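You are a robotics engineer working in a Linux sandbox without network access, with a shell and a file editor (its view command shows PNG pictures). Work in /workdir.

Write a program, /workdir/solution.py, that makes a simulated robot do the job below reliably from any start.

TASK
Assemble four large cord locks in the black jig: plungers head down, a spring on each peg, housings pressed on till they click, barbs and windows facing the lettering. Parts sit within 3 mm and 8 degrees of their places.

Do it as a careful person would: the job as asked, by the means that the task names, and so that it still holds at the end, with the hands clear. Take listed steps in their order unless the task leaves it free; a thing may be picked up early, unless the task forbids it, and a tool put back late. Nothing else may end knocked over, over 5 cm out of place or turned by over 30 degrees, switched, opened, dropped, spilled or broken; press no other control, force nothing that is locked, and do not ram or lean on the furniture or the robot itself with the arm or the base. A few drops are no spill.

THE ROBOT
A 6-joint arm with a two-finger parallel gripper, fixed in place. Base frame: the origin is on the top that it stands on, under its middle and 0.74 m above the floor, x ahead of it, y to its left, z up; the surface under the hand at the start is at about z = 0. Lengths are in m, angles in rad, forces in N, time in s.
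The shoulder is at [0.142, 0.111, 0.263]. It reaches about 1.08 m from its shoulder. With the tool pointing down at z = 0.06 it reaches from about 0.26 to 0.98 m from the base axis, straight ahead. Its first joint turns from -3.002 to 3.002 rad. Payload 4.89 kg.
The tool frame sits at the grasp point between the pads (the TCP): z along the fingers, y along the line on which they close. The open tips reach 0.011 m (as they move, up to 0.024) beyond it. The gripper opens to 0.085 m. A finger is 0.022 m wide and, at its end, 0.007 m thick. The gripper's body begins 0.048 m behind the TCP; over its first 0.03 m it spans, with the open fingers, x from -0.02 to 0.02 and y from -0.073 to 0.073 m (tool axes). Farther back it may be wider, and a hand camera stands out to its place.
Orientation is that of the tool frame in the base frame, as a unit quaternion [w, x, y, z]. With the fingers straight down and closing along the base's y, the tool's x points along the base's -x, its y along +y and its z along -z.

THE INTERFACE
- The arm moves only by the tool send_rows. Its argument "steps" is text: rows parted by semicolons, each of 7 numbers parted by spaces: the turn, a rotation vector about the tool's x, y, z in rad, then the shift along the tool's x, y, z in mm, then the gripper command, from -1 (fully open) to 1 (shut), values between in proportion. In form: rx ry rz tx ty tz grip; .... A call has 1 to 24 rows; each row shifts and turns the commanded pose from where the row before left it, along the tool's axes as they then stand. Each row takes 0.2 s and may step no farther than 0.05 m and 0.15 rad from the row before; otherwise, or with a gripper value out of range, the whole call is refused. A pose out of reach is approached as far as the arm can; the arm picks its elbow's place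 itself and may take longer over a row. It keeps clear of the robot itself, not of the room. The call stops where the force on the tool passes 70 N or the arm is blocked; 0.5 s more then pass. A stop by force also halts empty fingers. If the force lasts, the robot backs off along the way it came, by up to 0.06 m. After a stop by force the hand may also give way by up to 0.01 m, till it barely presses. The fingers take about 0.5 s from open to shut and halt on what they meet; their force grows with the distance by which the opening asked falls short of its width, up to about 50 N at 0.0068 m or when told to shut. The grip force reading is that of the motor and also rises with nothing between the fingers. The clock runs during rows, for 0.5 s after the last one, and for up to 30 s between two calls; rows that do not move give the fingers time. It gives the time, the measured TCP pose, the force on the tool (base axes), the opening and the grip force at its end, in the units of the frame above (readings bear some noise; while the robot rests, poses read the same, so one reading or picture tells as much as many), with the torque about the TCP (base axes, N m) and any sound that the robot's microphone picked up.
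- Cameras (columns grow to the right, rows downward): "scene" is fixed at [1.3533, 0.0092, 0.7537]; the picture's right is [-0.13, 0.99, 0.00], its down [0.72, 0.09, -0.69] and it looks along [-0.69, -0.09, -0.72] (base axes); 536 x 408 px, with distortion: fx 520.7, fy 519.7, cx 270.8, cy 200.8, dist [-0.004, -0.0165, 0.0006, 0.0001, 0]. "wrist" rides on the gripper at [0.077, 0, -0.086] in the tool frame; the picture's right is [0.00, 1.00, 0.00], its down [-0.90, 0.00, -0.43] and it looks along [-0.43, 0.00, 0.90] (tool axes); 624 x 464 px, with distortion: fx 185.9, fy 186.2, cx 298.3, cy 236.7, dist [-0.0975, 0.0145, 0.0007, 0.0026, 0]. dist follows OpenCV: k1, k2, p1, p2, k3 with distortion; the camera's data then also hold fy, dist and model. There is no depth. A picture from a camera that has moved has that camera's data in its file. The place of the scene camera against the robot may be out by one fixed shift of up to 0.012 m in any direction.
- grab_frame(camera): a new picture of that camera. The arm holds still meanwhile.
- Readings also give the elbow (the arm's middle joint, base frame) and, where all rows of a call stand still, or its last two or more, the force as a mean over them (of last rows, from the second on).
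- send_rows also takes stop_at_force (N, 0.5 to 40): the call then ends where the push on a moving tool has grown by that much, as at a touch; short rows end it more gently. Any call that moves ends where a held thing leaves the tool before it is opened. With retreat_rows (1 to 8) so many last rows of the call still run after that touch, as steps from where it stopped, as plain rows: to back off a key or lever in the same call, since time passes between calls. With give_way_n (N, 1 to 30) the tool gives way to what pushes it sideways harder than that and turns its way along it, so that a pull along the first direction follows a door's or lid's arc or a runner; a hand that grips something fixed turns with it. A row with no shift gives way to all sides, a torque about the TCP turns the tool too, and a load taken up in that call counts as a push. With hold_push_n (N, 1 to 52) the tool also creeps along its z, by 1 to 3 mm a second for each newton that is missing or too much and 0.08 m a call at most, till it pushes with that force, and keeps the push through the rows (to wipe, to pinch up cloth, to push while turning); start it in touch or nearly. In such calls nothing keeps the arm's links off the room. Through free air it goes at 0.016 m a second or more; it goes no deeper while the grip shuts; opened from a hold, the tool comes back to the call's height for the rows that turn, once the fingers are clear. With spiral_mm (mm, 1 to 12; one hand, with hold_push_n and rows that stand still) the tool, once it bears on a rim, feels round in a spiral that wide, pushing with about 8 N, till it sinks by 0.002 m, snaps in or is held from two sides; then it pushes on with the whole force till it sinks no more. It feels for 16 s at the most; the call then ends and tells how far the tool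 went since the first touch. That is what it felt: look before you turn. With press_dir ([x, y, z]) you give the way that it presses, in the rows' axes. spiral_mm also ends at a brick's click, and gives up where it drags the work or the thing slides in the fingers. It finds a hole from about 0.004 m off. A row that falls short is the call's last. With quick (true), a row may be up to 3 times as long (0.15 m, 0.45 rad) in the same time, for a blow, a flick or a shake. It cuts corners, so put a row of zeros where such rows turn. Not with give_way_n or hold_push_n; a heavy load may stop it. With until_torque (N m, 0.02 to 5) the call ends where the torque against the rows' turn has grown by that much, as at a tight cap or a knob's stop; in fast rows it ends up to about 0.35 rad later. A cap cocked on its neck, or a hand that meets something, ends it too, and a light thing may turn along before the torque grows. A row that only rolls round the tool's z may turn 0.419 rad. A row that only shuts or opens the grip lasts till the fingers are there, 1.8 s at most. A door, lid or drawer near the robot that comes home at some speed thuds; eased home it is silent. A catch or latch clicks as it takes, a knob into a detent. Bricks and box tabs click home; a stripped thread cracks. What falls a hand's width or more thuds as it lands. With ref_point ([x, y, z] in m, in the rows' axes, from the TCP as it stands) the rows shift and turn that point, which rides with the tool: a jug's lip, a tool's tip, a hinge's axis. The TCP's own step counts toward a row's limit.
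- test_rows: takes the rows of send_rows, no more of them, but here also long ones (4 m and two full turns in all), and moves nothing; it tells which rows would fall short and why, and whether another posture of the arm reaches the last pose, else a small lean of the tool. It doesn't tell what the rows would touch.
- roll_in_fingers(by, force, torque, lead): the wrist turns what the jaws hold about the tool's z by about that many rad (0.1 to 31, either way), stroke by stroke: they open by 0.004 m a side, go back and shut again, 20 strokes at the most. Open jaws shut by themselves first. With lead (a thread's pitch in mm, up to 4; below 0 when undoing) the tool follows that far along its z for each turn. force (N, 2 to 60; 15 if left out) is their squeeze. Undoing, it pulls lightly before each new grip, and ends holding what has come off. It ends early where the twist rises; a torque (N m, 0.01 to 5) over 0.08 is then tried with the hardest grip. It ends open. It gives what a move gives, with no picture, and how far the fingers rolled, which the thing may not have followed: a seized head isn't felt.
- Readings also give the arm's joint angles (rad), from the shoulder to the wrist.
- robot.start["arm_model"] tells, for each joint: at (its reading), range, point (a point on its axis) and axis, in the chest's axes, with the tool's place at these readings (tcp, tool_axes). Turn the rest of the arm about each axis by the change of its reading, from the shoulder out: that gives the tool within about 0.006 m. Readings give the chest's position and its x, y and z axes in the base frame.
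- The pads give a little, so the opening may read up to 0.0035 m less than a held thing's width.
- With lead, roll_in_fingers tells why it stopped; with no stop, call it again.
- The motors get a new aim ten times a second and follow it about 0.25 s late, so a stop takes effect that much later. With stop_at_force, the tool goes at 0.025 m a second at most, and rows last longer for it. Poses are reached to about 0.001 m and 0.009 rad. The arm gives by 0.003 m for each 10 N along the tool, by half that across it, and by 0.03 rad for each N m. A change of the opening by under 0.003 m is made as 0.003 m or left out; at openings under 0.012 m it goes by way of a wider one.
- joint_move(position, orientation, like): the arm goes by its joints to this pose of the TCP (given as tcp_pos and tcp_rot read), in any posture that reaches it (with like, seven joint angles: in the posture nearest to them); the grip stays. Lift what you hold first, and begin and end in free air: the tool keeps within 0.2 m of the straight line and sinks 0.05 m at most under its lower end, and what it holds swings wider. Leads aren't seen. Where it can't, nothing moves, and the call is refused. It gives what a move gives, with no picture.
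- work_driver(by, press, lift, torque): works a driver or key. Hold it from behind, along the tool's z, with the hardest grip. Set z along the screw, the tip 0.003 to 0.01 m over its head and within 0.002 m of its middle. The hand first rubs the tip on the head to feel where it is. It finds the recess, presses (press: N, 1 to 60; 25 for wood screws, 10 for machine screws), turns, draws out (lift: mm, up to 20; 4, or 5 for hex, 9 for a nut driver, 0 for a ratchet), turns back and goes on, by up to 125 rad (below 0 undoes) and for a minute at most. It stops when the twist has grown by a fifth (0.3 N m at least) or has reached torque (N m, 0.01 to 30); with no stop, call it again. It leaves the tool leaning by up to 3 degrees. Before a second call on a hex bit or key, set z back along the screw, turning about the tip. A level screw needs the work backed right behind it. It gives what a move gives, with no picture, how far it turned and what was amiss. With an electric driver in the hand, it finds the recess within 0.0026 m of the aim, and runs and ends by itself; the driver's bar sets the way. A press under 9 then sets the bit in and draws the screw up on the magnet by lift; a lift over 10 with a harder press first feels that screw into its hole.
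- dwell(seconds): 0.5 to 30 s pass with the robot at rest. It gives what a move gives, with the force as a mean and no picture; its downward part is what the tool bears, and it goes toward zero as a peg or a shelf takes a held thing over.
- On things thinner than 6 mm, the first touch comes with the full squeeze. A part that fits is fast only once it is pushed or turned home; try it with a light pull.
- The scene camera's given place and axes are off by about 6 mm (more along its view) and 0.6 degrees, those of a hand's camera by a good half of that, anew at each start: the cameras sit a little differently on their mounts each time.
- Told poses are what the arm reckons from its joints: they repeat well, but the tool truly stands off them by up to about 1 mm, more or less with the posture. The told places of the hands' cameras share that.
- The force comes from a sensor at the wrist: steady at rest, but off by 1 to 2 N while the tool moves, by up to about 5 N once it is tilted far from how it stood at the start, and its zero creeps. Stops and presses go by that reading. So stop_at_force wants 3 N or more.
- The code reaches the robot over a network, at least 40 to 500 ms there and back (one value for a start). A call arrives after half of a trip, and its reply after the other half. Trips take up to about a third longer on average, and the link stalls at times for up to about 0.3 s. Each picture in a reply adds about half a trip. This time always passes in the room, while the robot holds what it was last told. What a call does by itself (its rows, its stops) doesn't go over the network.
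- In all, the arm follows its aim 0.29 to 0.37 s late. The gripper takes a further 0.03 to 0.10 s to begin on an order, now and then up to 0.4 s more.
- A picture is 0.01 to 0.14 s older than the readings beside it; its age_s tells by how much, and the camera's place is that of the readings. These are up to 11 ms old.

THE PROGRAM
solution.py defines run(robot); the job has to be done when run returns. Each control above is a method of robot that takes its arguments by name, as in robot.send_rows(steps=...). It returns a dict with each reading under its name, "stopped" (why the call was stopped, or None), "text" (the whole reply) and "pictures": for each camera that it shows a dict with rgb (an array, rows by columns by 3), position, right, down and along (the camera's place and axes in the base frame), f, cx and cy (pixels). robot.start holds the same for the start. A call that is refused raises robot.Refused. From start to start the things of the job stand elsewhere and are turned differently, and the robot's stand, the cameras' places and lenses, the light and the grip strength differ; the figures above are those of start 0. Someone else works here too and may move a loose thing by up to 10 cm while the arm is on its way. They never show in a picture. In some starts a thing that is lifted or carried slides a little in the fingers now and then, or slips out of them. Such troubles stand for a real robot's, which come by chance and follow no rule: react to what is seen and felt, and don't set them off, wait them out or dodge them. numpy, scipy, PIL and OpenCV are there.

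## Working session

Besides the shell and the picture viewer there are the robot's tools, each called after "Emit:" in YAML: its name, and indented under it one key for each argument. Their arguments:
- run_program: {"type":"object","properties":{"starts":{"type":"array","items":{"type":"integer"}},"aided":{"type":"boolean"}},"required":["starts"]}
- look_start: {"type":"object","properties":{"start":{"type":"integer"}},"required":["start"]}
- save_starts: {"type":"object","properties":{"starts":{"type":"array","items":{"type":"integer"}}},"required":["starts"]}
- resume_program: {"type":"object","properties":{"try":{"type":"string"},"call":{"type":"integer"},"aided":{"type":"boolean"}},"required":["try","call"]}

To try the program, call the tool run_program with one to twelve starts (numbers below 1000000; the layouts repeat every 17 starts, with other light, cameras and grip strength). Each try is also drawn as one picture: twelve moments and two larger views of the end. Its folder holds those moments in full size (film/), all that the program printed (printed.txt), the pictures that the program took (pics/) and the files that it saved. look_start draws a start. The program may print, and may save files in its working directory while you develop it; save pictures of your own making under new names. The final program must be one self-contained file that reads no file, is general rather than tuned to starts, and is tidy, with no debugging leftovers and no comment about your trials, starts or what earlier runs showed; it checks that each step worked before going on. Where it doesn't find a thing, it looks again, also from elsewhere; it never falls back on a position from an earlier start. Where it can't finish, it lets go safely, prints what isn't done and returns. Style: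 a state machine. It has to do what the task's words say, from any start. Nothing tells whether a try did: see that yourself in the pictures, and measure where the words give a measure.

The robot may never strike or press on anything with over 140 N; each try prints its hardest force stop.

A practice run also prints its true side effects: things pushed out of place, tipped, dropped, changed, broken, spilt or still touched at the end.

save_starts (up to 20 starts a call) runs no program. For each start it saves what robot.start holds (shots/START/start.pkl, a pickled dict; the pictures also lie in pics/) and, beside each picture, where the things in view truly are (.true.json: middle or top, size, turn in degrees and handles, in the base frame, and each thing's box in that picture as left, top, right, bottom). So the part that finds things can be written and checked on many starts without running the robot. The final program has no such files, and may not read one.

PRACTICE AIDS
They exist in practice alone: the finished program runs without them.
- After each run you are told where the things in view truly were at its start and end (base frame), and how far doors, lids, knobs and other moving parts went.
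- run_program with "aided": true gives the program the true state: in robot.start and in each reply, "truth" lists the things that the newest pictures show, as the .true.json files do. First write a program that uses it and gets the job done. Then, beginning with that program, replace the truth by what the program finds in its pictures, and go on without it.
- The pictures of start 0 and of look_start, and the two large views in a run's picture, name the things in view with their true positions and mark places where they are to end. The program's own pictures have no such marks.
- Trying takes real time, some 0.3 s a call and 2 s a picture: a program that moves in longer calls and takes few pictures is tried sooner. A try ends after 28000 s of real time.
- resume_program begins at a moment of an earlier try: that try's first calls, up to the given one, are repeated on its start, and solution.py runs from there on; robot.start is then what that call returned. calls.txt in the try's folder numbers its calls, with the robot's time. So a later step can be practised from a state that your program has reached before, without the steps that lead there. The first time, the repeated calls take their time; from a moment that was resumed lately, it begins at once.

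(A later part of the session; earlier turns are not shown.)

View /tmp/sc0.png

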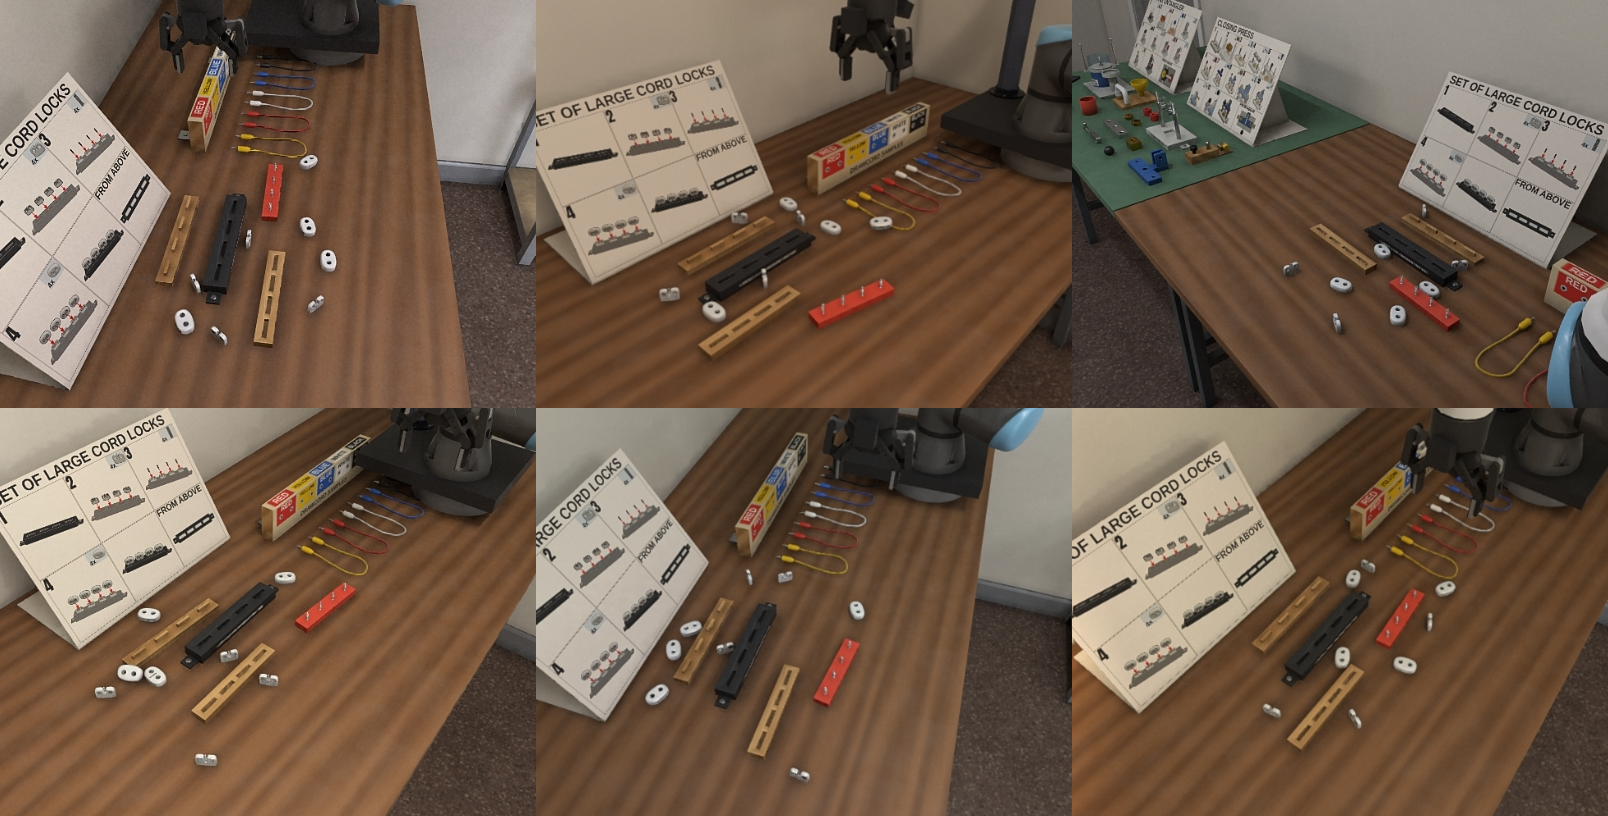

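View /tmp/sc1.png

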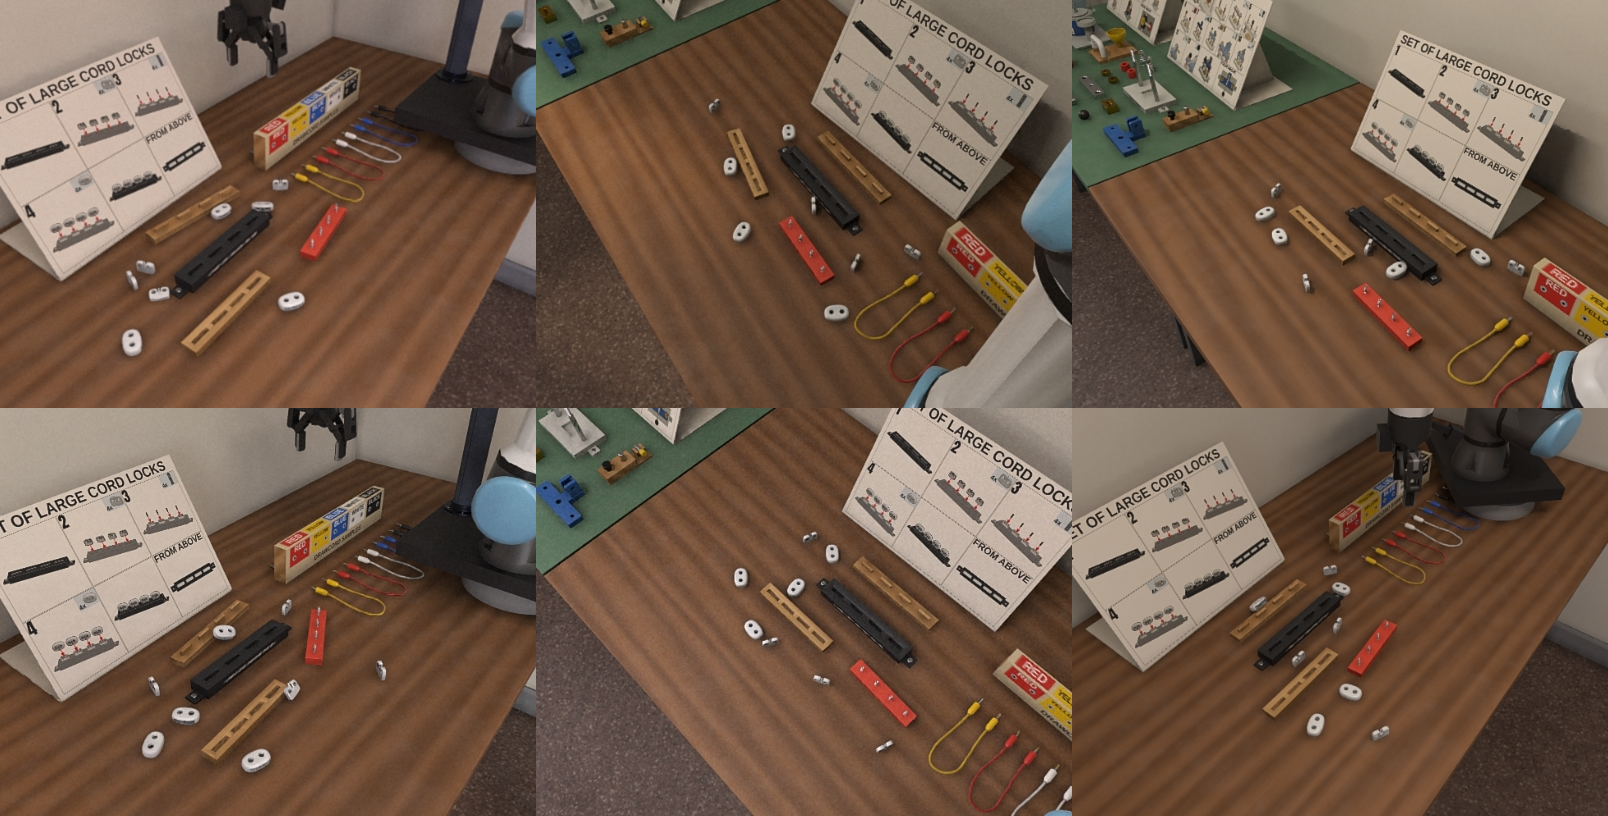

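View /tmp/sc2.png

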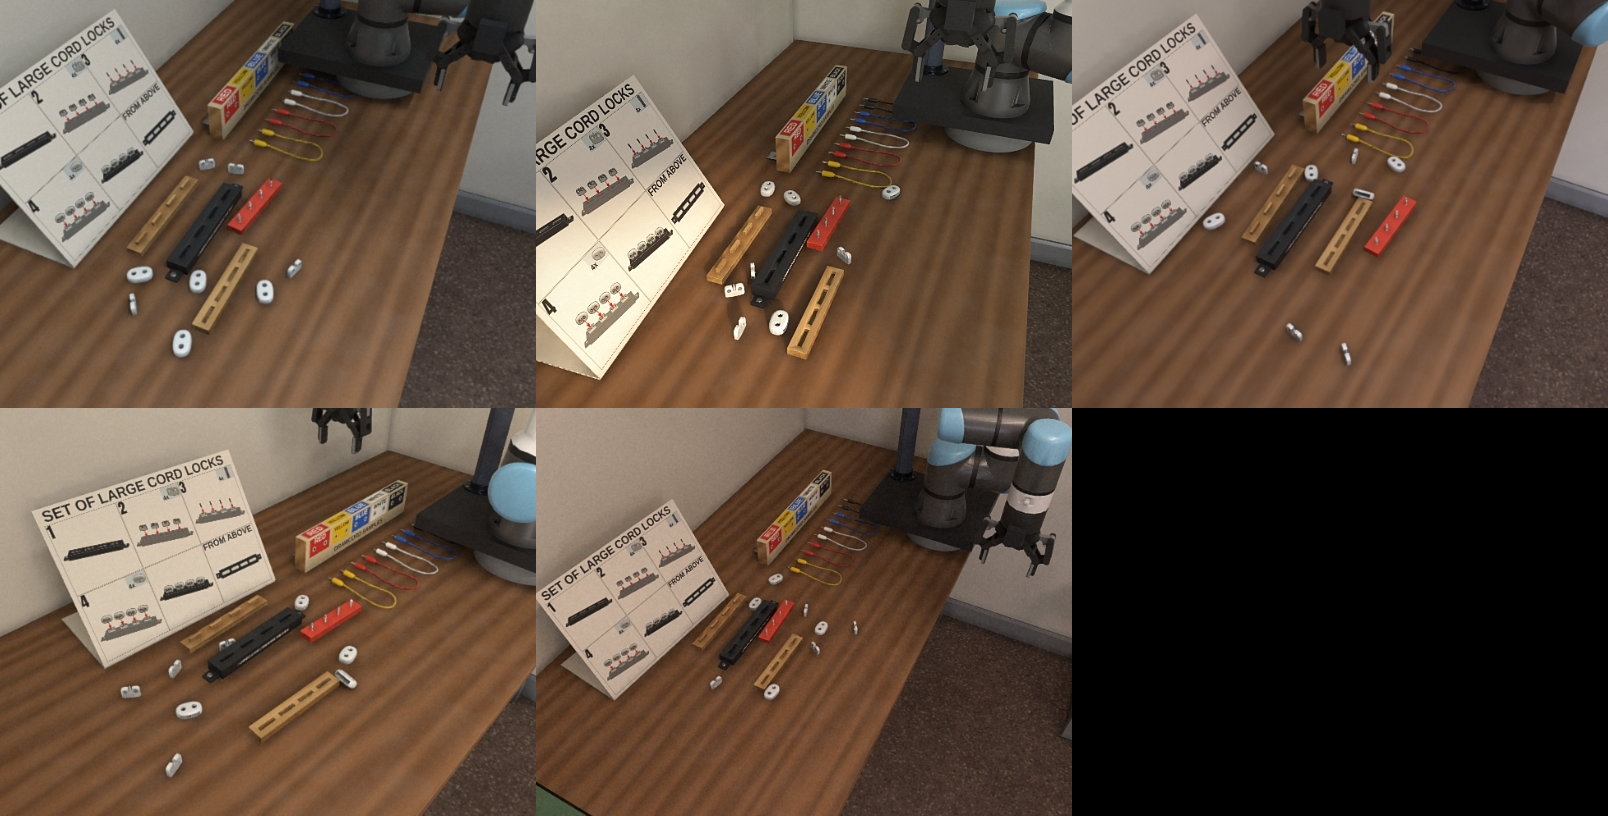

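```bash
mkdir -p /workdir/dev && cd /workdir && cat > dev/base.py <<'E'
import numpy as np, cv2, pickle, time
from scipy.spatial.transform import Rotation as Rot

def quat2R(q):
    return Rot.from_quat([q[1],q[2],q[3],q[0]]).as_matrix()
def R2quat(R):
    q=Rot.from_matrix(R).as_quat(); return [float(q[3]),float(q[0]),float(q[1]),float(q[2])]
DOWN=np.diag([-1.,1.,-1.])
def Rz(a): return Rot.from_rotvec([0,0,a]).as_matrix()
def Ry(a): return Rot.from_rotvec([0,a,0]).as_matrix()
def Rx(a): return Rot.from_rotvec([a,0,0]).as_matrix()
class Arm:
    def __init__(s,robot):
        s.r=robot; s.last=robot.start; s.grip=-1.0; s.log=[]
    @property
    def p(s): return np.array(s.last['tcp_pos'],float)
    @property
    def R(s): return quat2R(s.last['tcp_rot'])
    def rows(s,p,R,step=0.045,rstep=0.14,n=None):
        p0,R0=s.p,s.R
        rv=Rot.from_matrix(R0.T@R).as_rotvec()
        if n is None: n=max(1,int(np.ceil(max(np.linalg.norm(p-p0)/step,np.linalg.norm(rv)/rstep))))
        out=[];Rc=R0
        for i in range(n):
            d=Rc.T@((p-p0)/n)*1000
            out.append([*(rv/n),*d,s.grip])
            Rc=Rc@Rot.from_rotvec(rv/n).as_matrix()
        return out
    def send(s,rows,**k):
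        for i in range(0,len(rows),24):
            s.last=s.r.send_rows(steps='; '.join(' '.join('%.5f'%v for v in r) for r in rows[i:i+24]),**k)
            if s.last['stopped']: print('STOP',s.last['stopped']); break
        return s.last
    def go(s,p,R,**k):
        p=np.array(p,float)
        kk={a:k.pop(a) for a in('step','rstep','n') if a in k}
        s.send(s.rows(p,R,**kk),**k)
        return s.last
    def snap(s,name,cam='wrist'):
        r=s.r.grab_frame(camera=cam)
        d=dict(r); d['name']=name
        pickle.dump(d,open(name+'.pkl','wb'))
        return r
E
cat > dev/e1.py <<'E'
def run(robot):
    a=Arm(robot)
    print(robot.start.get('truth'))
    t=time.time()
    r=a.go([0.70,-0.12,0.15],DOWN)
    print(time.time()-t, r.keys(), r['pictures'].keys()); print(r['text'])
    r=a.snap('v0'); print(r.keys()); print(r['text']); print(r['truth'])
    # housing at .769,.043
    for i,(p,yaw) in enumerate([([0.769,0.043,0.04],0),([0.866,0.027,0.05],np.radians(48)),([0.866,0.027,0.05],np.radians(-132)),([0.609,-0.077,0.06],np.radians(-90)),([0.73,-0.15,0.06],np.radians(-90)),([0.73,-0.15,0.06],0)]):
        a.go([*a.p[:2],0.12],a.R)
        R=Rz(yaw)@DOWN
        a.go([p[0],p[1],0.12],R)
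        a.go(p,R)
        print(p,a.p,a.last['joint angles'])
        r=a.snap('c%d'%i); print(r['truth'])
E
cat dev/base.py dev/e1.py > solution.py
```

```text
(no output)
```

Emit:
run_program:
  starts: [0]
  aided: true

```text
start 0: the program ran to its end; ended at 31 s after 26 calls; force stops 0; side effects: none; picture: runs/003_start0/film.png
truly, at the start (base frame, m): large lock plunger middle [0.851, -0.18, 0.012], turned -144.0 degrees; large lock plunger middle [0.866, 0.027, 0.012], turned -42.0 degrees; large lock plunger middle [0.741, -0.105, 0.012], turned 2.0 degrees; large lock plunger middle [0.943, -0.121, 0.012], turned -125.0 degrees; large lock housing middle [0.769, 0.043, 0.007], turned 9.0 degrees; large lock housing middle [0.694, 0.0, 0.007], turned -161.0 degrees; large lock housing middle [0.924, -0.182, 0.007], turned -148.0 degrees; large lock housing middle [0.51, -0.013, 0.007], turned 140.0 degrees; yellow cord tip middle [0.484, -0.164, 0.006], turned -180.0 degrees; yellow cord tip middle [0.442, -0.164, 0.006], turned -180.0 degrees; spring rack middle [0.609, -0.077, 0.011], turned -178.0 degrees; yellow drawcord middle [0.464, -0.077, 0.003]; red cord tip middle [0.398, -0.164, 0.006], turned -180.0 degrees; housing rack middle [0.751, -0.235, 0.011], turned -180.0 degrees; red cord tip middle [0.356, -0.164, 0.006], turned -180.0 degrees; red drawcord middle [0.377, -0.077, 0.003]
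truly, at the end (base frame, m): large lock plunger middle [0.851, -0.18, 0.012], turned -144.0 degrees; large lock spring middle [0.666, -0.075, 0.023], turned -178.0 degrees; large lock plunger middle [0.866, 0.027, 0.012], turned -42.0 degrees; large lock spring middle [0.628, -0.077, 0.023], turned -178.0 degrees; large lock plunger middle [0.741, -0.105, 0.012], turned 2.0 degrees; large lock spring middle [0.59, -0.078, 0.023], turned -178.0 degrees; large lock plunger middle [0.943, -0.121, 0.012], turned -125.0 degrees; large lock housing middle [0.769, 0.043, 0.007], turned 9.0 degrees; large lock housing middle [0.694, 0.0, 0.007], turned -161.0 degrees; large lock housing middle [0.924, -0.182, 0.007], turned -148.0 degrees; large lock housing middle [0.51, -0.013, 0.007], turned 140.0 degrees; housing rack middle [0.751, -0.235, 0.011], turned -180.0 degrees; spring rack middle [0.609, -0.077, 0.011], turned -178.0 degrees; plunger rack middle [0.856, -0.05, 0.007], turned -180.0 degrees; yellow cord tip middle [0.484, -0.164, 0.006], turned -180.0 degrees; leaflet middle [0.839, -0.397, 0.133], turned 174.0 degrees
lt': 90, 'foot_top_z': [0.0, 0.012]}]
[0.73, -0.15, 0.06] [ 0.7303 -0.1496  0.0598] [-0.415, 0.754, 0.0, 1.58, 2.33, 1.571, -0.417]
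[{'name': 'large lock plunger', 'centre': [0.851, -0.18, 0.012], 'size': [0.032, 0.006, 0.025], 'yaw': -144.0, 'tilt': 0, 'foot_top_z': [0.0, 0.025]}, {'name': 'large lock spring', 'centre': [0.666, -0.075, 0.023], 'size': [0.005, 0.004, 0.018], 'yaw': -178.0, 'tilt': 0, 'foot_top_z': [0.014, 0.032]}, {'name': 'large lock plunger', 'centre': [0.866, 0.027, 0.012], 'size': [0.032, 0.006, 0.025], 'yaw': -42.0, 'tilt': 0, 'foot_top_z': [0.0, 0.025]}, {'name': 'large lock spring', 'centre': [0.628, -0.077, 0.023], 'size': [0.005, 0.004, 0.018], 'yaw': -178.0, 'tilt': 0, 'foot_top_z': [0.014, 0.032]}, {'name': 'large lock plunger', 'centre': [0.741, -0.105, 0.012], 'size': [0.032, 0.006, 0.025], 'yaw': 2.0, 'tilt': 0, 'foot_top_z': [0.0, 0.025]}, {'name': 'large lock spring', 'centre': [0.59, -0.078, 0.023], 'size': [0.005, 0.004, 0.018], 'yaw': -178.0, 'tilt': 0, 'foot_top_z': [0.014, 0.032]}, {'name': 'large lock plunger', 'centre': [0.943, -0.121, 0.012], 'size': [0.032, 0.006, 0.025], 'yaw': -125.0, 'tilt': 0, 'foot_top_z': [0.0, 0.025]}, {'name': 'large lock housing', 'centre': [0.769, 0.043, 0.007], 'size': [0.043, 0.014, 0.028], 'yaw': 9.0, 'tilt': 90, 'foot_top_z': [0.0, 0.014]}, {'name': 'large lock housing', 'centre': [0.694, 0.0, 0.007], 'size': [0.043, 0.014, 0.028], 'yaw': -161.0, 'tilt': 90, 'foot_top_z': [0.0, 0.014]}, {'name': 'large lock housing', 'centre': [0.924, -0.182, 0.007], 'size': [0.043, 0.014, 0.028], 'yaw': -148.0, 'tilt': 90, 'foot_top_z': [0.0, 0.014]}, {'name': 'large lock housing', 'centre': [0.51, -0.013, 0.007], 'size': [0.043, 0.014, 0.028], 'yaw': 140.0, 'tilt': 90, 'foot_top_z': [0.0, 0.014]}, {'name': 'housing rack', 'centre': [0.751, -0.235, 0.011], 'size': [0.21, 0.03, 0.021], 'yaw': -180.0, 'tilt': 0, 'foot_top_z': [0.0, 0.021]}, {'name':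 'spring rack', 'centre': [0.609, -0.077, 0.011], 'size': [0.15, 0.03, 0.021], 'yaw': -178.0, 'tilt': 0, 'foot_top_z': [0.0, 0.021]}, {'name': 'plunger rack', 'centre': [0.856, -0.05, 0.007], 'size': [0.184, 0.03, 0.014], 'yaw': -180.0, 'tilt': 0, 'foot_top_z': [0.0, 0.014]}, {'name': 'yellow cord tip', 'centre': [0.484, -0.164, 0.006], 'size': [0.012, 0.012, 0.042], 'yaw': -180.0, 'tilt': 90, 'foot_top_z': [0.0, 0.012]}, {'name': 'leaflet', 'centre': [0.839, -0.397, 0.133], 'size': [0.42, 0.193, 0.265], 'yaw': 174.0, 'tilt': 0, 'foot_top_z': [0.0, 0.265]}]
```

```bash
cd /workdir && ls -R runs/003_start0 | head -80; cut -c1-300 runs/003_start0/printed.txt; cat runs/003_start0/calls.txt | cut -c1-200
```

```text
runs/003_start0:
c0.pkl
c1.pkl
c2.pkl
c3.pkl
c4.pkl
c5.pkl
calls.txt
film
film.png
pics
printed.txt
solution.py
v0.pkl

runs/003_start0/film:
00_0s.png
01_5s.png
02_5s.png
03_11s.png
04_11s.png
05_16s.png
06_16s.png
07_21s.png
08_21s.png
09_29s.png
10_29s.png
11_31s.png

runs/003_start0/pics:
000_scene.json
000_scene.png
000_wrist.json
000_wrist.png
002_wrist.json
002_wrist.png
007_wrist.json
007_wrist.png
012_wrist.json
012_wrist.png
017_wrist.json
017_wrist.png
021_wrist.json
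021_wrist.png
026_wrist.json
026_wrist.png
031_wrist.json
031_wrist.png
[{'name': 'large lock plunger', 'centre': [0.851, -0.18, 0.012], 'size': [0.032, 0.006, 0.025], 'yaw': -144.0, 'tilt': 0, 'foot_top_z': [0.0, 0.025]}, {'name': 'large lock plunger', 'centre': [0.866, 0.027, 0.012], 'size': [0.032, 0.006, 0.025], 'yaw': -42.0, 'tilt': 0, 'foot_top_z': [0.0, 0.025]}, 
1.2363181114196777 dict_keys(['stopped', 'text', 't', 'tcp_pos', 'tcp_rot', 'contact_force', 'moment', 'gripper_width', 'grasp_force', 'joint angles', 'elbow', "joints allow a turn about the tool's z of", 'chest position', 'chest axes', 'truth', 'pictures']) dict_keys([])
t: 2.7
tcp_pos: [0.6998, -0.1208, 0.1505]
tcp_rot: [0.0, 0.0, 1.0, 0.0]
contact_force: [0.3, -0.4, 0.3]
moment: [0.06, 0.02, 0.01]
gripper_width: 0.0853
grasp_force: 0.0
joint angles: [-0.394, 0.55, 0.0, 1.658, 2.208, 1.571, -0.394]
elbow: [0.2669, -0.079, 0.626]
joints allow a turn about the tool's z of: [3.316, -2.618]
chest position: [-0.0, -0.0001, 0.2631]
chest axes: [[1.0, 0.0, 0.0], [0.0, 1.0, 0.0], [0.0, 0.0, 1.0]]
dict_keys(['stopped', 'text', 'taken', 'truth', 'pictures'])
taken
[{'name': 'large lock plunger', 'centre': [0.851, -0.18, 0.012], 'size': [0.032, 0.006, 0.025], 'yaw': -144.0, 'tilt': 0, 'foot_top_z': [0.0, 0.025]}, {'name': 'large lock spring', 'centre': [0.666, -0.075, 0.023], 'size': [0.005, 0.004, 0.018], 'yaw': -178.0, 'tilt': 0, 'foot_top_z': [0.014, 0.032]
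[0.769, 0.043, 0.04] [0.7693 0.0426 0.0397] [-0.131, 0.827, 0.0, 1.501, 2.33, 1.569, -0.131]
[{'name': 'large lock plunger', 'centre': [0.851, -0.18, 0.012], 'size': [0.032, 0.006, 0.025], 'yaw': -144.0, 'tilt': 0, 'foot_top_z': [0.0, 0.025]}, {'name': 'large lock spring', 'centre': [0.666, -0.075, 0.023], 'size': [0.005, 0.004, 0.018], 'yaw': -178.0, 'tilt': 0, 'foot_top_z': [0.014, 0.032]
[0.866, 0.027, 0.05] [0.8654 0.027  0.0504] [-0.134, 1.002, 0.0, 1.103, 2.101, 1.569, -0.972]
[{'name': 'large lock plunger', 'centre': [0.851, -0.18, 0.012], 'size': [0.032, 0.006, 0.025], 'yaw': -144.0, 'tilt': 0, 'foot_top_z': [0.0, 0.025]}, {'name': 'large lock plunger', 'centre': [0.866, 0.027, 0.012], 'size': [0.032, 0.006, 0.025], 'yaw': -42.0, 'tilt': 0, 'foot_top_z': [0.0, 0.025]}, 
[0.866, 0.027, 0.05] [0.8658 0.029  0.1193] [-0.129, 0.918, 0.0, 1.073, 1.99, 1.576, -3.056]
[{'name': 'large lock plunger', 'centre': [0.851, -0.18, 0.012], 'size': [0.032, 0.006, 0.025], 'yaw': -144.0, 'tilt': 0, 'foot_top_z': [0.0, 0.025]}, {'name': 'large lock plunger', 'centre': [0.866, 0.027, 0.012], 'size': [0.032, 0.006, 0.025], 'yaw': -42.0, 'tilt': 0, 'foot_top_z': [0.0, 0.025]}, 
[0.609, -0.077, 0.06] [0.8639 0.0297 0.1197] [-0.127, 0.913, 0.0, 1.082, 1.995, 1.581, -3.06]
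[{'name': 'large lock plunger', 'centre': [0.851, -0.18, 0.012], 'size': [0.032, 0.006, 0.025], 'yaw': -144.0, 'tilt': 0, 'foot_top_z': [0.0, 0.025]}, {'name': 'large lock plunger', 'centre': [0.866, 0.027, 0.012], 'size': [0.032, 0.006, 0.025], 'yaw': -42.0, 'tilt': 0, 'foot_top_z': [0.0, 0.025]}, 
[0.73, -0.15, 0.06] [0.863  0.0297 0.1195] [-0.127, 0.911, 0.0, 1.087, 1.998, 1.581, -3.06]
[{'name': 'large lock plunger', 'centre': [0.851, -0.18, 0.012], 'size': [0.032, 0.006, 0.025], 'yaw': -144.0, 'tilt': 0, 'foot_top_z': [0.0, 0.025]}, {'name': 'large lock plunger', 'centre': [0.866, 0.027, 0.012], 'size': [0.032, 0.006, 0.025], 'yaw': -42.0, 'tilt': 0, 'foot_top_z': [0.0, 0.025]}, 
[0.73, -0.15, 0.06] [ 0.7303 -0.1496  0.0598] [-0.415, 0.754, 0.0, 1.58, 2.33, 1.571, -0.417]
[{'name': 'large lock plunger', 'centre': [0.851, -0.18, 0.012], 'size': [0.032, 0.006, 0.025], 'yaw': -144.0, 'tilt': 0, 'foot_top_z': [0.0, 0.025]}, {'name': 'large lock spring', 'centre': [0.666, -0.075, 0.023], 'size': [0.005, 0.004, 0.018], 'yaw': -178.0, 'tilt': 0, 'foot_top_z': [0.014, 0.032]
1 2.7 s send_rows
2 2.8 s grab_frame
3 3.8 s send_rows
4 5.3 s send_rows
5 6.5 s send_rows
6 6.6 s grab_frame
7 7.8 s send_rows
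8 9.8 s send_rows
9 11.0 s send_rows
10 11.1 s grab_frame
11 12.3 s send_rows
12 16.2 s send_rows
13 17.2 s send_rows
14 17.3 s grab_frame
15 18.3 s send_rows
16 19.3 s send_rows
17 20.2 s send_rows
18 20.3 s grab_frame
19 21.3 s send_rows
20 22.2 s send_rows
21 23.2 s send_rows
22 23.3 s grab_frame
23 24.3 s send_rows
24 29.4 s send_rows
25 30.6 s send_rows
26 30.6 s grab_frame
```

View /workdir/runs/003_start0/film.png

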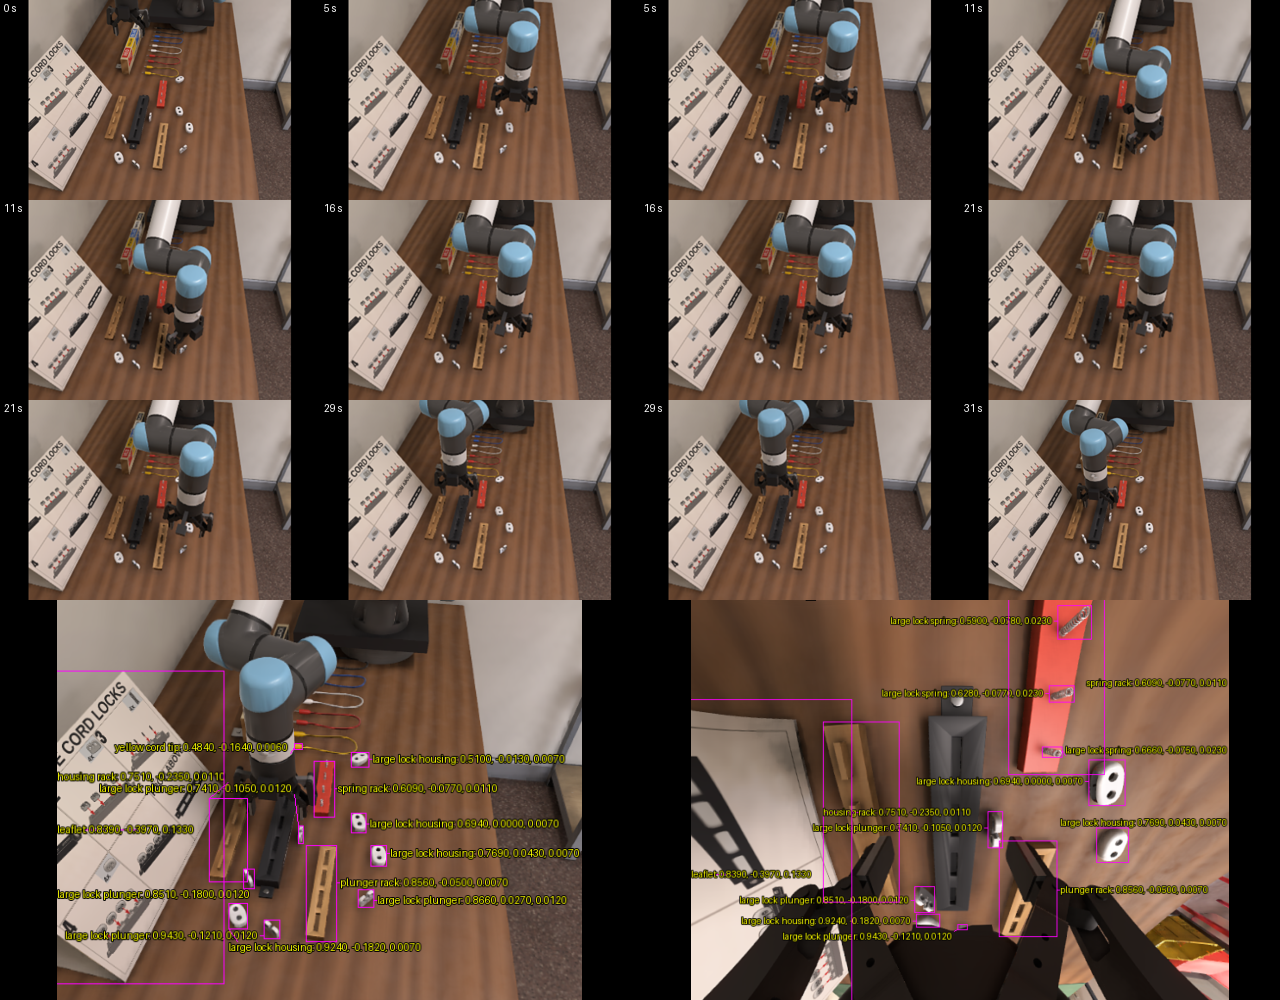

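```bash
cd /workdir/runs/003_start0/pics && python3 -c "
import cv2,numpy as np
a=[cv2.imread(f'{n}_wrist.png') for n in ('002','007','012','031')]
cv2.imwrite('/tmp/m.png',np.vstack([np.hstack(a[:2]),np.hstack(a[2:])]))
c=[cv2.resize(x[150:330,210:390],None,fx=4,fy=4,interpolation=cv2.INTER_CUBIC) for x in a[1:3]]
cv2.imwrite('/tmp/n.png',np.hstack(c))
"
```

```text
(no output)
```

View /tmp/m.png

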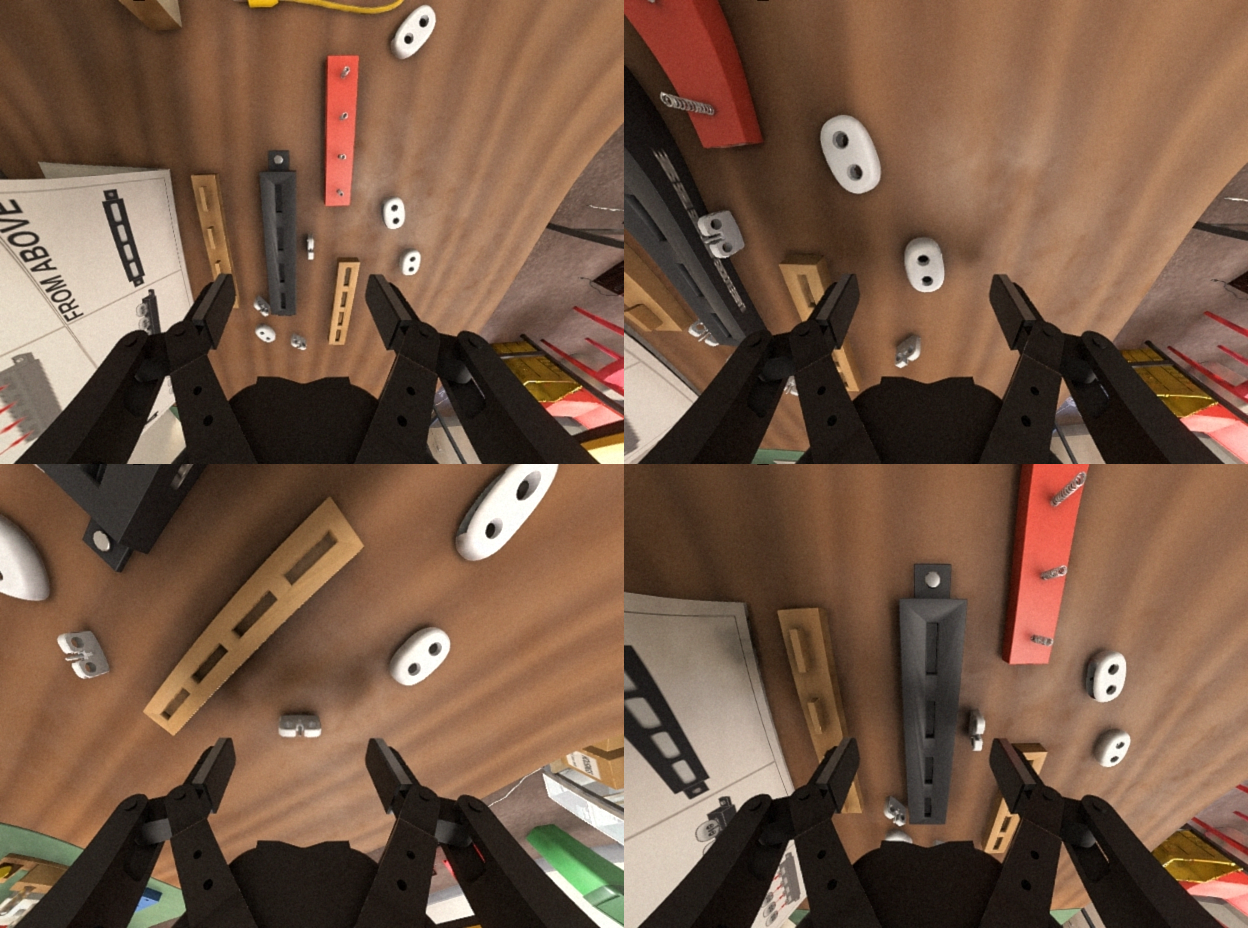

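View /tmp/n.png

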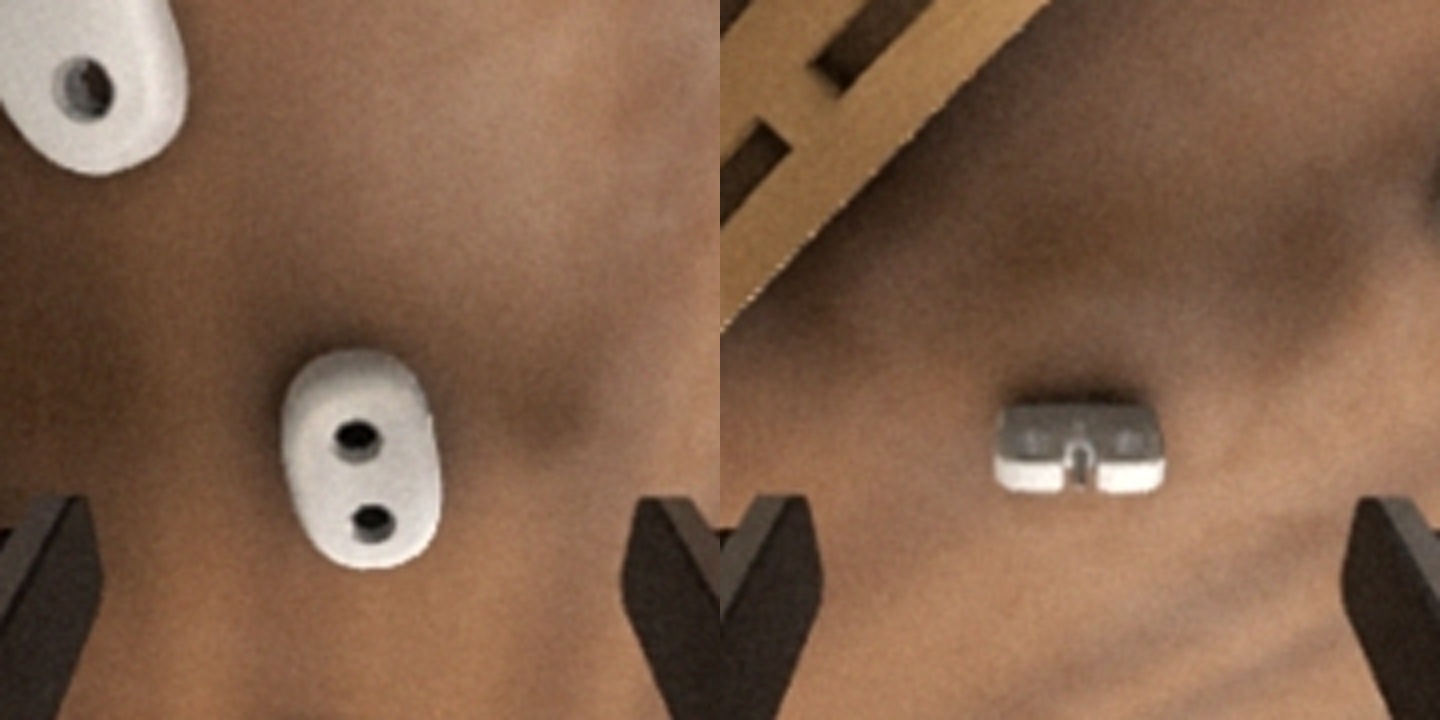

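```bash
cd /workdir && cat >> dev/base.py <<'E'
CAM=np.array([0.077,0,-0.086])
def toolR(yaw,tilt): return Rz(yaw)@Ry(-tilt)@DOWN
def jm(a,p,R):
    a.last=a.r.joint_move(position=[float(v) for v in p],orientation=R2quat(R))
    if a.last['stopped']: print('JM stop',a.last['stopped'])
def goyaw(a,p,yaw,tilt):
    R=toolR(yaw,tilt)
    y=a.R[:,1]; y0=np.arctan2(-y[0],y[1]); j1=a.last['joint angles'][0]
    w=lambda x:(x-j1+np.pi)%(2*np.pi)-np.pi
    d=w(yaw)-w(y0)
    if abs(d)>2.5:
        a.go((a.p+p)/2,toolR(y0+d/2,0))
    a.go(p,R)
def closeup(a,name,target,yaw,tilt,camz,back):
    yaw=np.radians(yaw);tilt=np.radians(tilt)
    R=toolR(yaw,tilt)
    c=np.array([target[0]-back*np.cos(yaw),target[1]-back*np.sin(yaw),camz])
    p=c-R@CAM
    a.go([*a.p[:2],0.12],a.R)
    goyaw(a,np.array([*p[:2],0.12]),yaw,tilt)
    a.go(p,R,stop_at_force=8) if False else a.go(p,R)
    print(name,np.round(p,3),np.round(a.p-p,4),a.last['joint angles'])
    a.snap(name)
E
cat > dev/e2.py <<'E'
def run(robot):
    a=Arm(robot)
    a.go([0.70,-0.12,0.15],DOWN)
    closeup(a,'h1a',[0.769,0.043],99,30,0.066,0.02)
    closeup(a,'h1b',[0.769,0.043],99,40,0.055,0.045)
    closeup(a,'h2a',[0.694,0.0],109,30,0.066,0.02)
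    closeup(a,'h2b',[0.694,0.0],19,30,0.066,0.02)
    closeup(a,'p1a',[0.866,0.027],48,40,0.06,0.045)
    closeup(a,'p1b',[0.866,0.027],-42,40,0.06,0.045)
    closeup(a,'p1c',[0.866,0.027],48,30,0.075,0.015)
    closeup(a,'j1',[0.72,-0.15],-90,30,0.09,0.06)
    closeup(a,'j2',[0.72,-0.15],0,25,0.09,0.02)
    closeup(a,'s1',[0.628,-0.077],90,30,0.08,0.03)
    a.go([*a.p[:2],0.2],a.R)
    for i,x in enumerate([0.70,0.84]):
        R=toolR(np.radians(-96),np.radians(35))
        goyaw(a,np.array([x,-0.27,0.2]),np.radians(-96),np.radians(35))
        a.snap('l%d'%i)
E
cat dev/base.py dev/e2.py > solution.py
```

```text
(no output)
```

Emit:
run_program:
  starts: [0]
  aided: true

```text
start 0: the program ran to its end; ended at 67 s after 47 calls; force stops 0; side effects: none; picture: runs/004_start0/film.png
truly, at the start (base frame, m): large lock plunger middle [0.851, -0.18, 0.012], turned -144.0 degrees; large lock plunger middle [0.866, 0.027, 0.012], turned -42.0 degrees; large lock plunger middle [0.741, -0.105, 0.012], turned 2.0 degrees; large lock plunger middle [0.943, -0.121, 0.012], turned -125.0 degrees; large lock housing middle [0.769, 0.043, 0.007], turned 9.0 degrees; large lock housing middle [0.694, 0.0, 0.007], turned -161.0 degrees; large lock housing middle [0.924, -0.182, 0.007], turned -148.0 degrees; large lock housing middle [0.51, -0.013, 0.007], turned 140.0 degrees; yellow cord tip middle [0.484, -0.164, 0.006], turned -180.0 degrees; yellow cord tip middle [0.442, -0.164, 0.006], turned -180.0 degrees; spring rack middle [0.609, -0.077, 0.011], turned -178.0 degrees; yellow drawcord middle [0.464, -0.077, 0.003]; red cord tip middle [0.398, -0.164, 0.006], turned -180.0 degrees; housing rack middle [0.751, -0.235, 0.011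], turned -180.0 degrees; red cord tip middle [0.356, -0.164, 0.006], turned -180.0 degrees; red drawcord middle [0.377, -0.077, 0.003]
truly, at the end (base frame, m): large lock plunger middle [0.851, -0.18, 0.012], turned -144.0 degrees; large lock plunger middle [0.866, 0.027, 0.012], turned -42.0 degrees; large lock plunger middle [0.741, -0.105, 0.012], turned 2.0 degrees; large lock plunger middle [0.943, -0.121, 0.012], turned -125.0 degrees; large lock housing middle [0.769, 0.043, 0.007], turned 9.0 degrees; large lock housing middle [0.694, 0.0, 0.007], turned -161.0 degrees; large lock housing middle [0.924, -0.182, 0.007], turned -148.0 degrees; large lock housing middle [0.51, -0.013, 0.007], turned 140.0 degrees; leaflet middle [0.839, -0.397, 0.133], turned 174.0 degrees; housing rack middle [0.751, -0.235, 0.011], turned -180.0 degrees; plunger rack middle [0.856, -0.05, 0.007], turned -180.0 degrees; spring rack middle [0.609, -0.077, 0.011], turned -178.0 degrees; yellow cord tip middle [0.484, -0.164, 0.006], turned -180.0 degrees
h1a [0.755 0.132 0.03 ] [ 0.      0.     -0.0005] [-0.173, 0.878, 0.0, 1.478, 2.166, 1.075, -1.948]
h1b [0.758 0.111 0.039] [-0.0001  0.0003  0.0002] [-0.244, 0.902, 0.0, 1.431, 2.014, 0.937, -2.08]
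h2a [0.665 0.085 0.03 ] [-0.0002 -0.0002  0.0001] [-0.255, 0.749, 0.0, 1.71, 2.147, 1.143, -2.225]
h2b [0.779 0.029 0.03 ] [-0.0004 -0.0006 -0.0002] [-0.241, 0.85, 0.0, 1.817, 3.124, 1.3, -0.51]
p1a [0.912 0.078 0.044] [ 0.0006 -0.0005 -0.0002] [-0.23, 1.061, 0.0, 1.306, 2.751, 0.967, -0.951]
p1b [ 0.917 -0.019  0.044] [ 0.0001  0.0007 -0.0003] [-0.066, 1.1, 0.0, 1.272, 2.95, 1.977, 0.546]
p1c [0.929 0.097 0.039] [-0.0004 -0.0004  0.0001] [-0.164, 1.08, 0.0, 1.162, 2.543, 1.129, -0.939]
j1 [ 0.72  -0.2    0.054] [-0.0003 -0.0001  0.0001] [-0.323, 0.817, 0.0, 1.658, 2.658, 2.065, 1.199]
j2 [ 0.806 -0.15   0.045] [0.0004 0.0003 0.0002] [-0.431, 0.86, 0.0, 1.644, 2.908, 1.396, -0.394]
s1 [0.628 0.003 0.044] [ 0.0004 -0.0007 -0.0006] [-0.438, 0.637, 0.0, 1.923, 2.318, 1.103, -2.063]
```

```bash
cd /workdir && cat > dev/mont.py <<'E'
import sys,pickle,cv2,numpy as np
# usage: mont.py out cols scale x0,y0,x1,y1 files...
out,cols,sc,box=sys.argv[1],int(sys.argv[2]),float(sys.argv[3]),sys.argv[4]
ims=[]
for f in sys.argv[5:]:
    if f.endswith('.pkl'):
        d=pickle.load(open(f,'rb')); im=list(d['pictures'].values())[-1]['rgb'][:,:,::-1]
    else: im=cv2.imread(f)
    if box!='-':
        x0,y0,x1,y1=map(int,box.split(',')); im=im[y0:y1,x0:x1]
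    im=cv2.resize(im,None,fx=sc,fy=sc,interpolation=cv2.INTER_CUBIC)
    cv2.putText(im,f.split('/')[-1][:-4],(3,14),0,0.5,(0,255,0),1)
    ims.append(im)
h=max(i.shape[0] for i in ims);w=max(i.shape[1] for i in ims)
ims=[cv2.copyMakeBorder(i,0,h-i.shape[0],0,w-i.shape[1],0) for i in ims]
while len(ims)%cols: ims.append(ims[0]*0)
cv2.imwrite(out,np.vstack([np.hstack(ims[i:i+cols]) for i in range(0,len(ims),cols)]))
E
cd runs/004_start0; python3 ../../dev/mont.py /tmp/m.png 2 2 120,0,480,260 h1a.pkl h1b.pkl h2a.pkl h2b.pkl; python3 ../../dev/mont.py /tmp/n.png 3 3 210,0,390,240 p1a.pkl p1b.pkl p1c.pkl;  python3 ../../dev/mont.py /tmp/o.png 2 1.2 - j1.pkl j2.pkl l0.pkl l1.pkl
```

```text
(no output)
```

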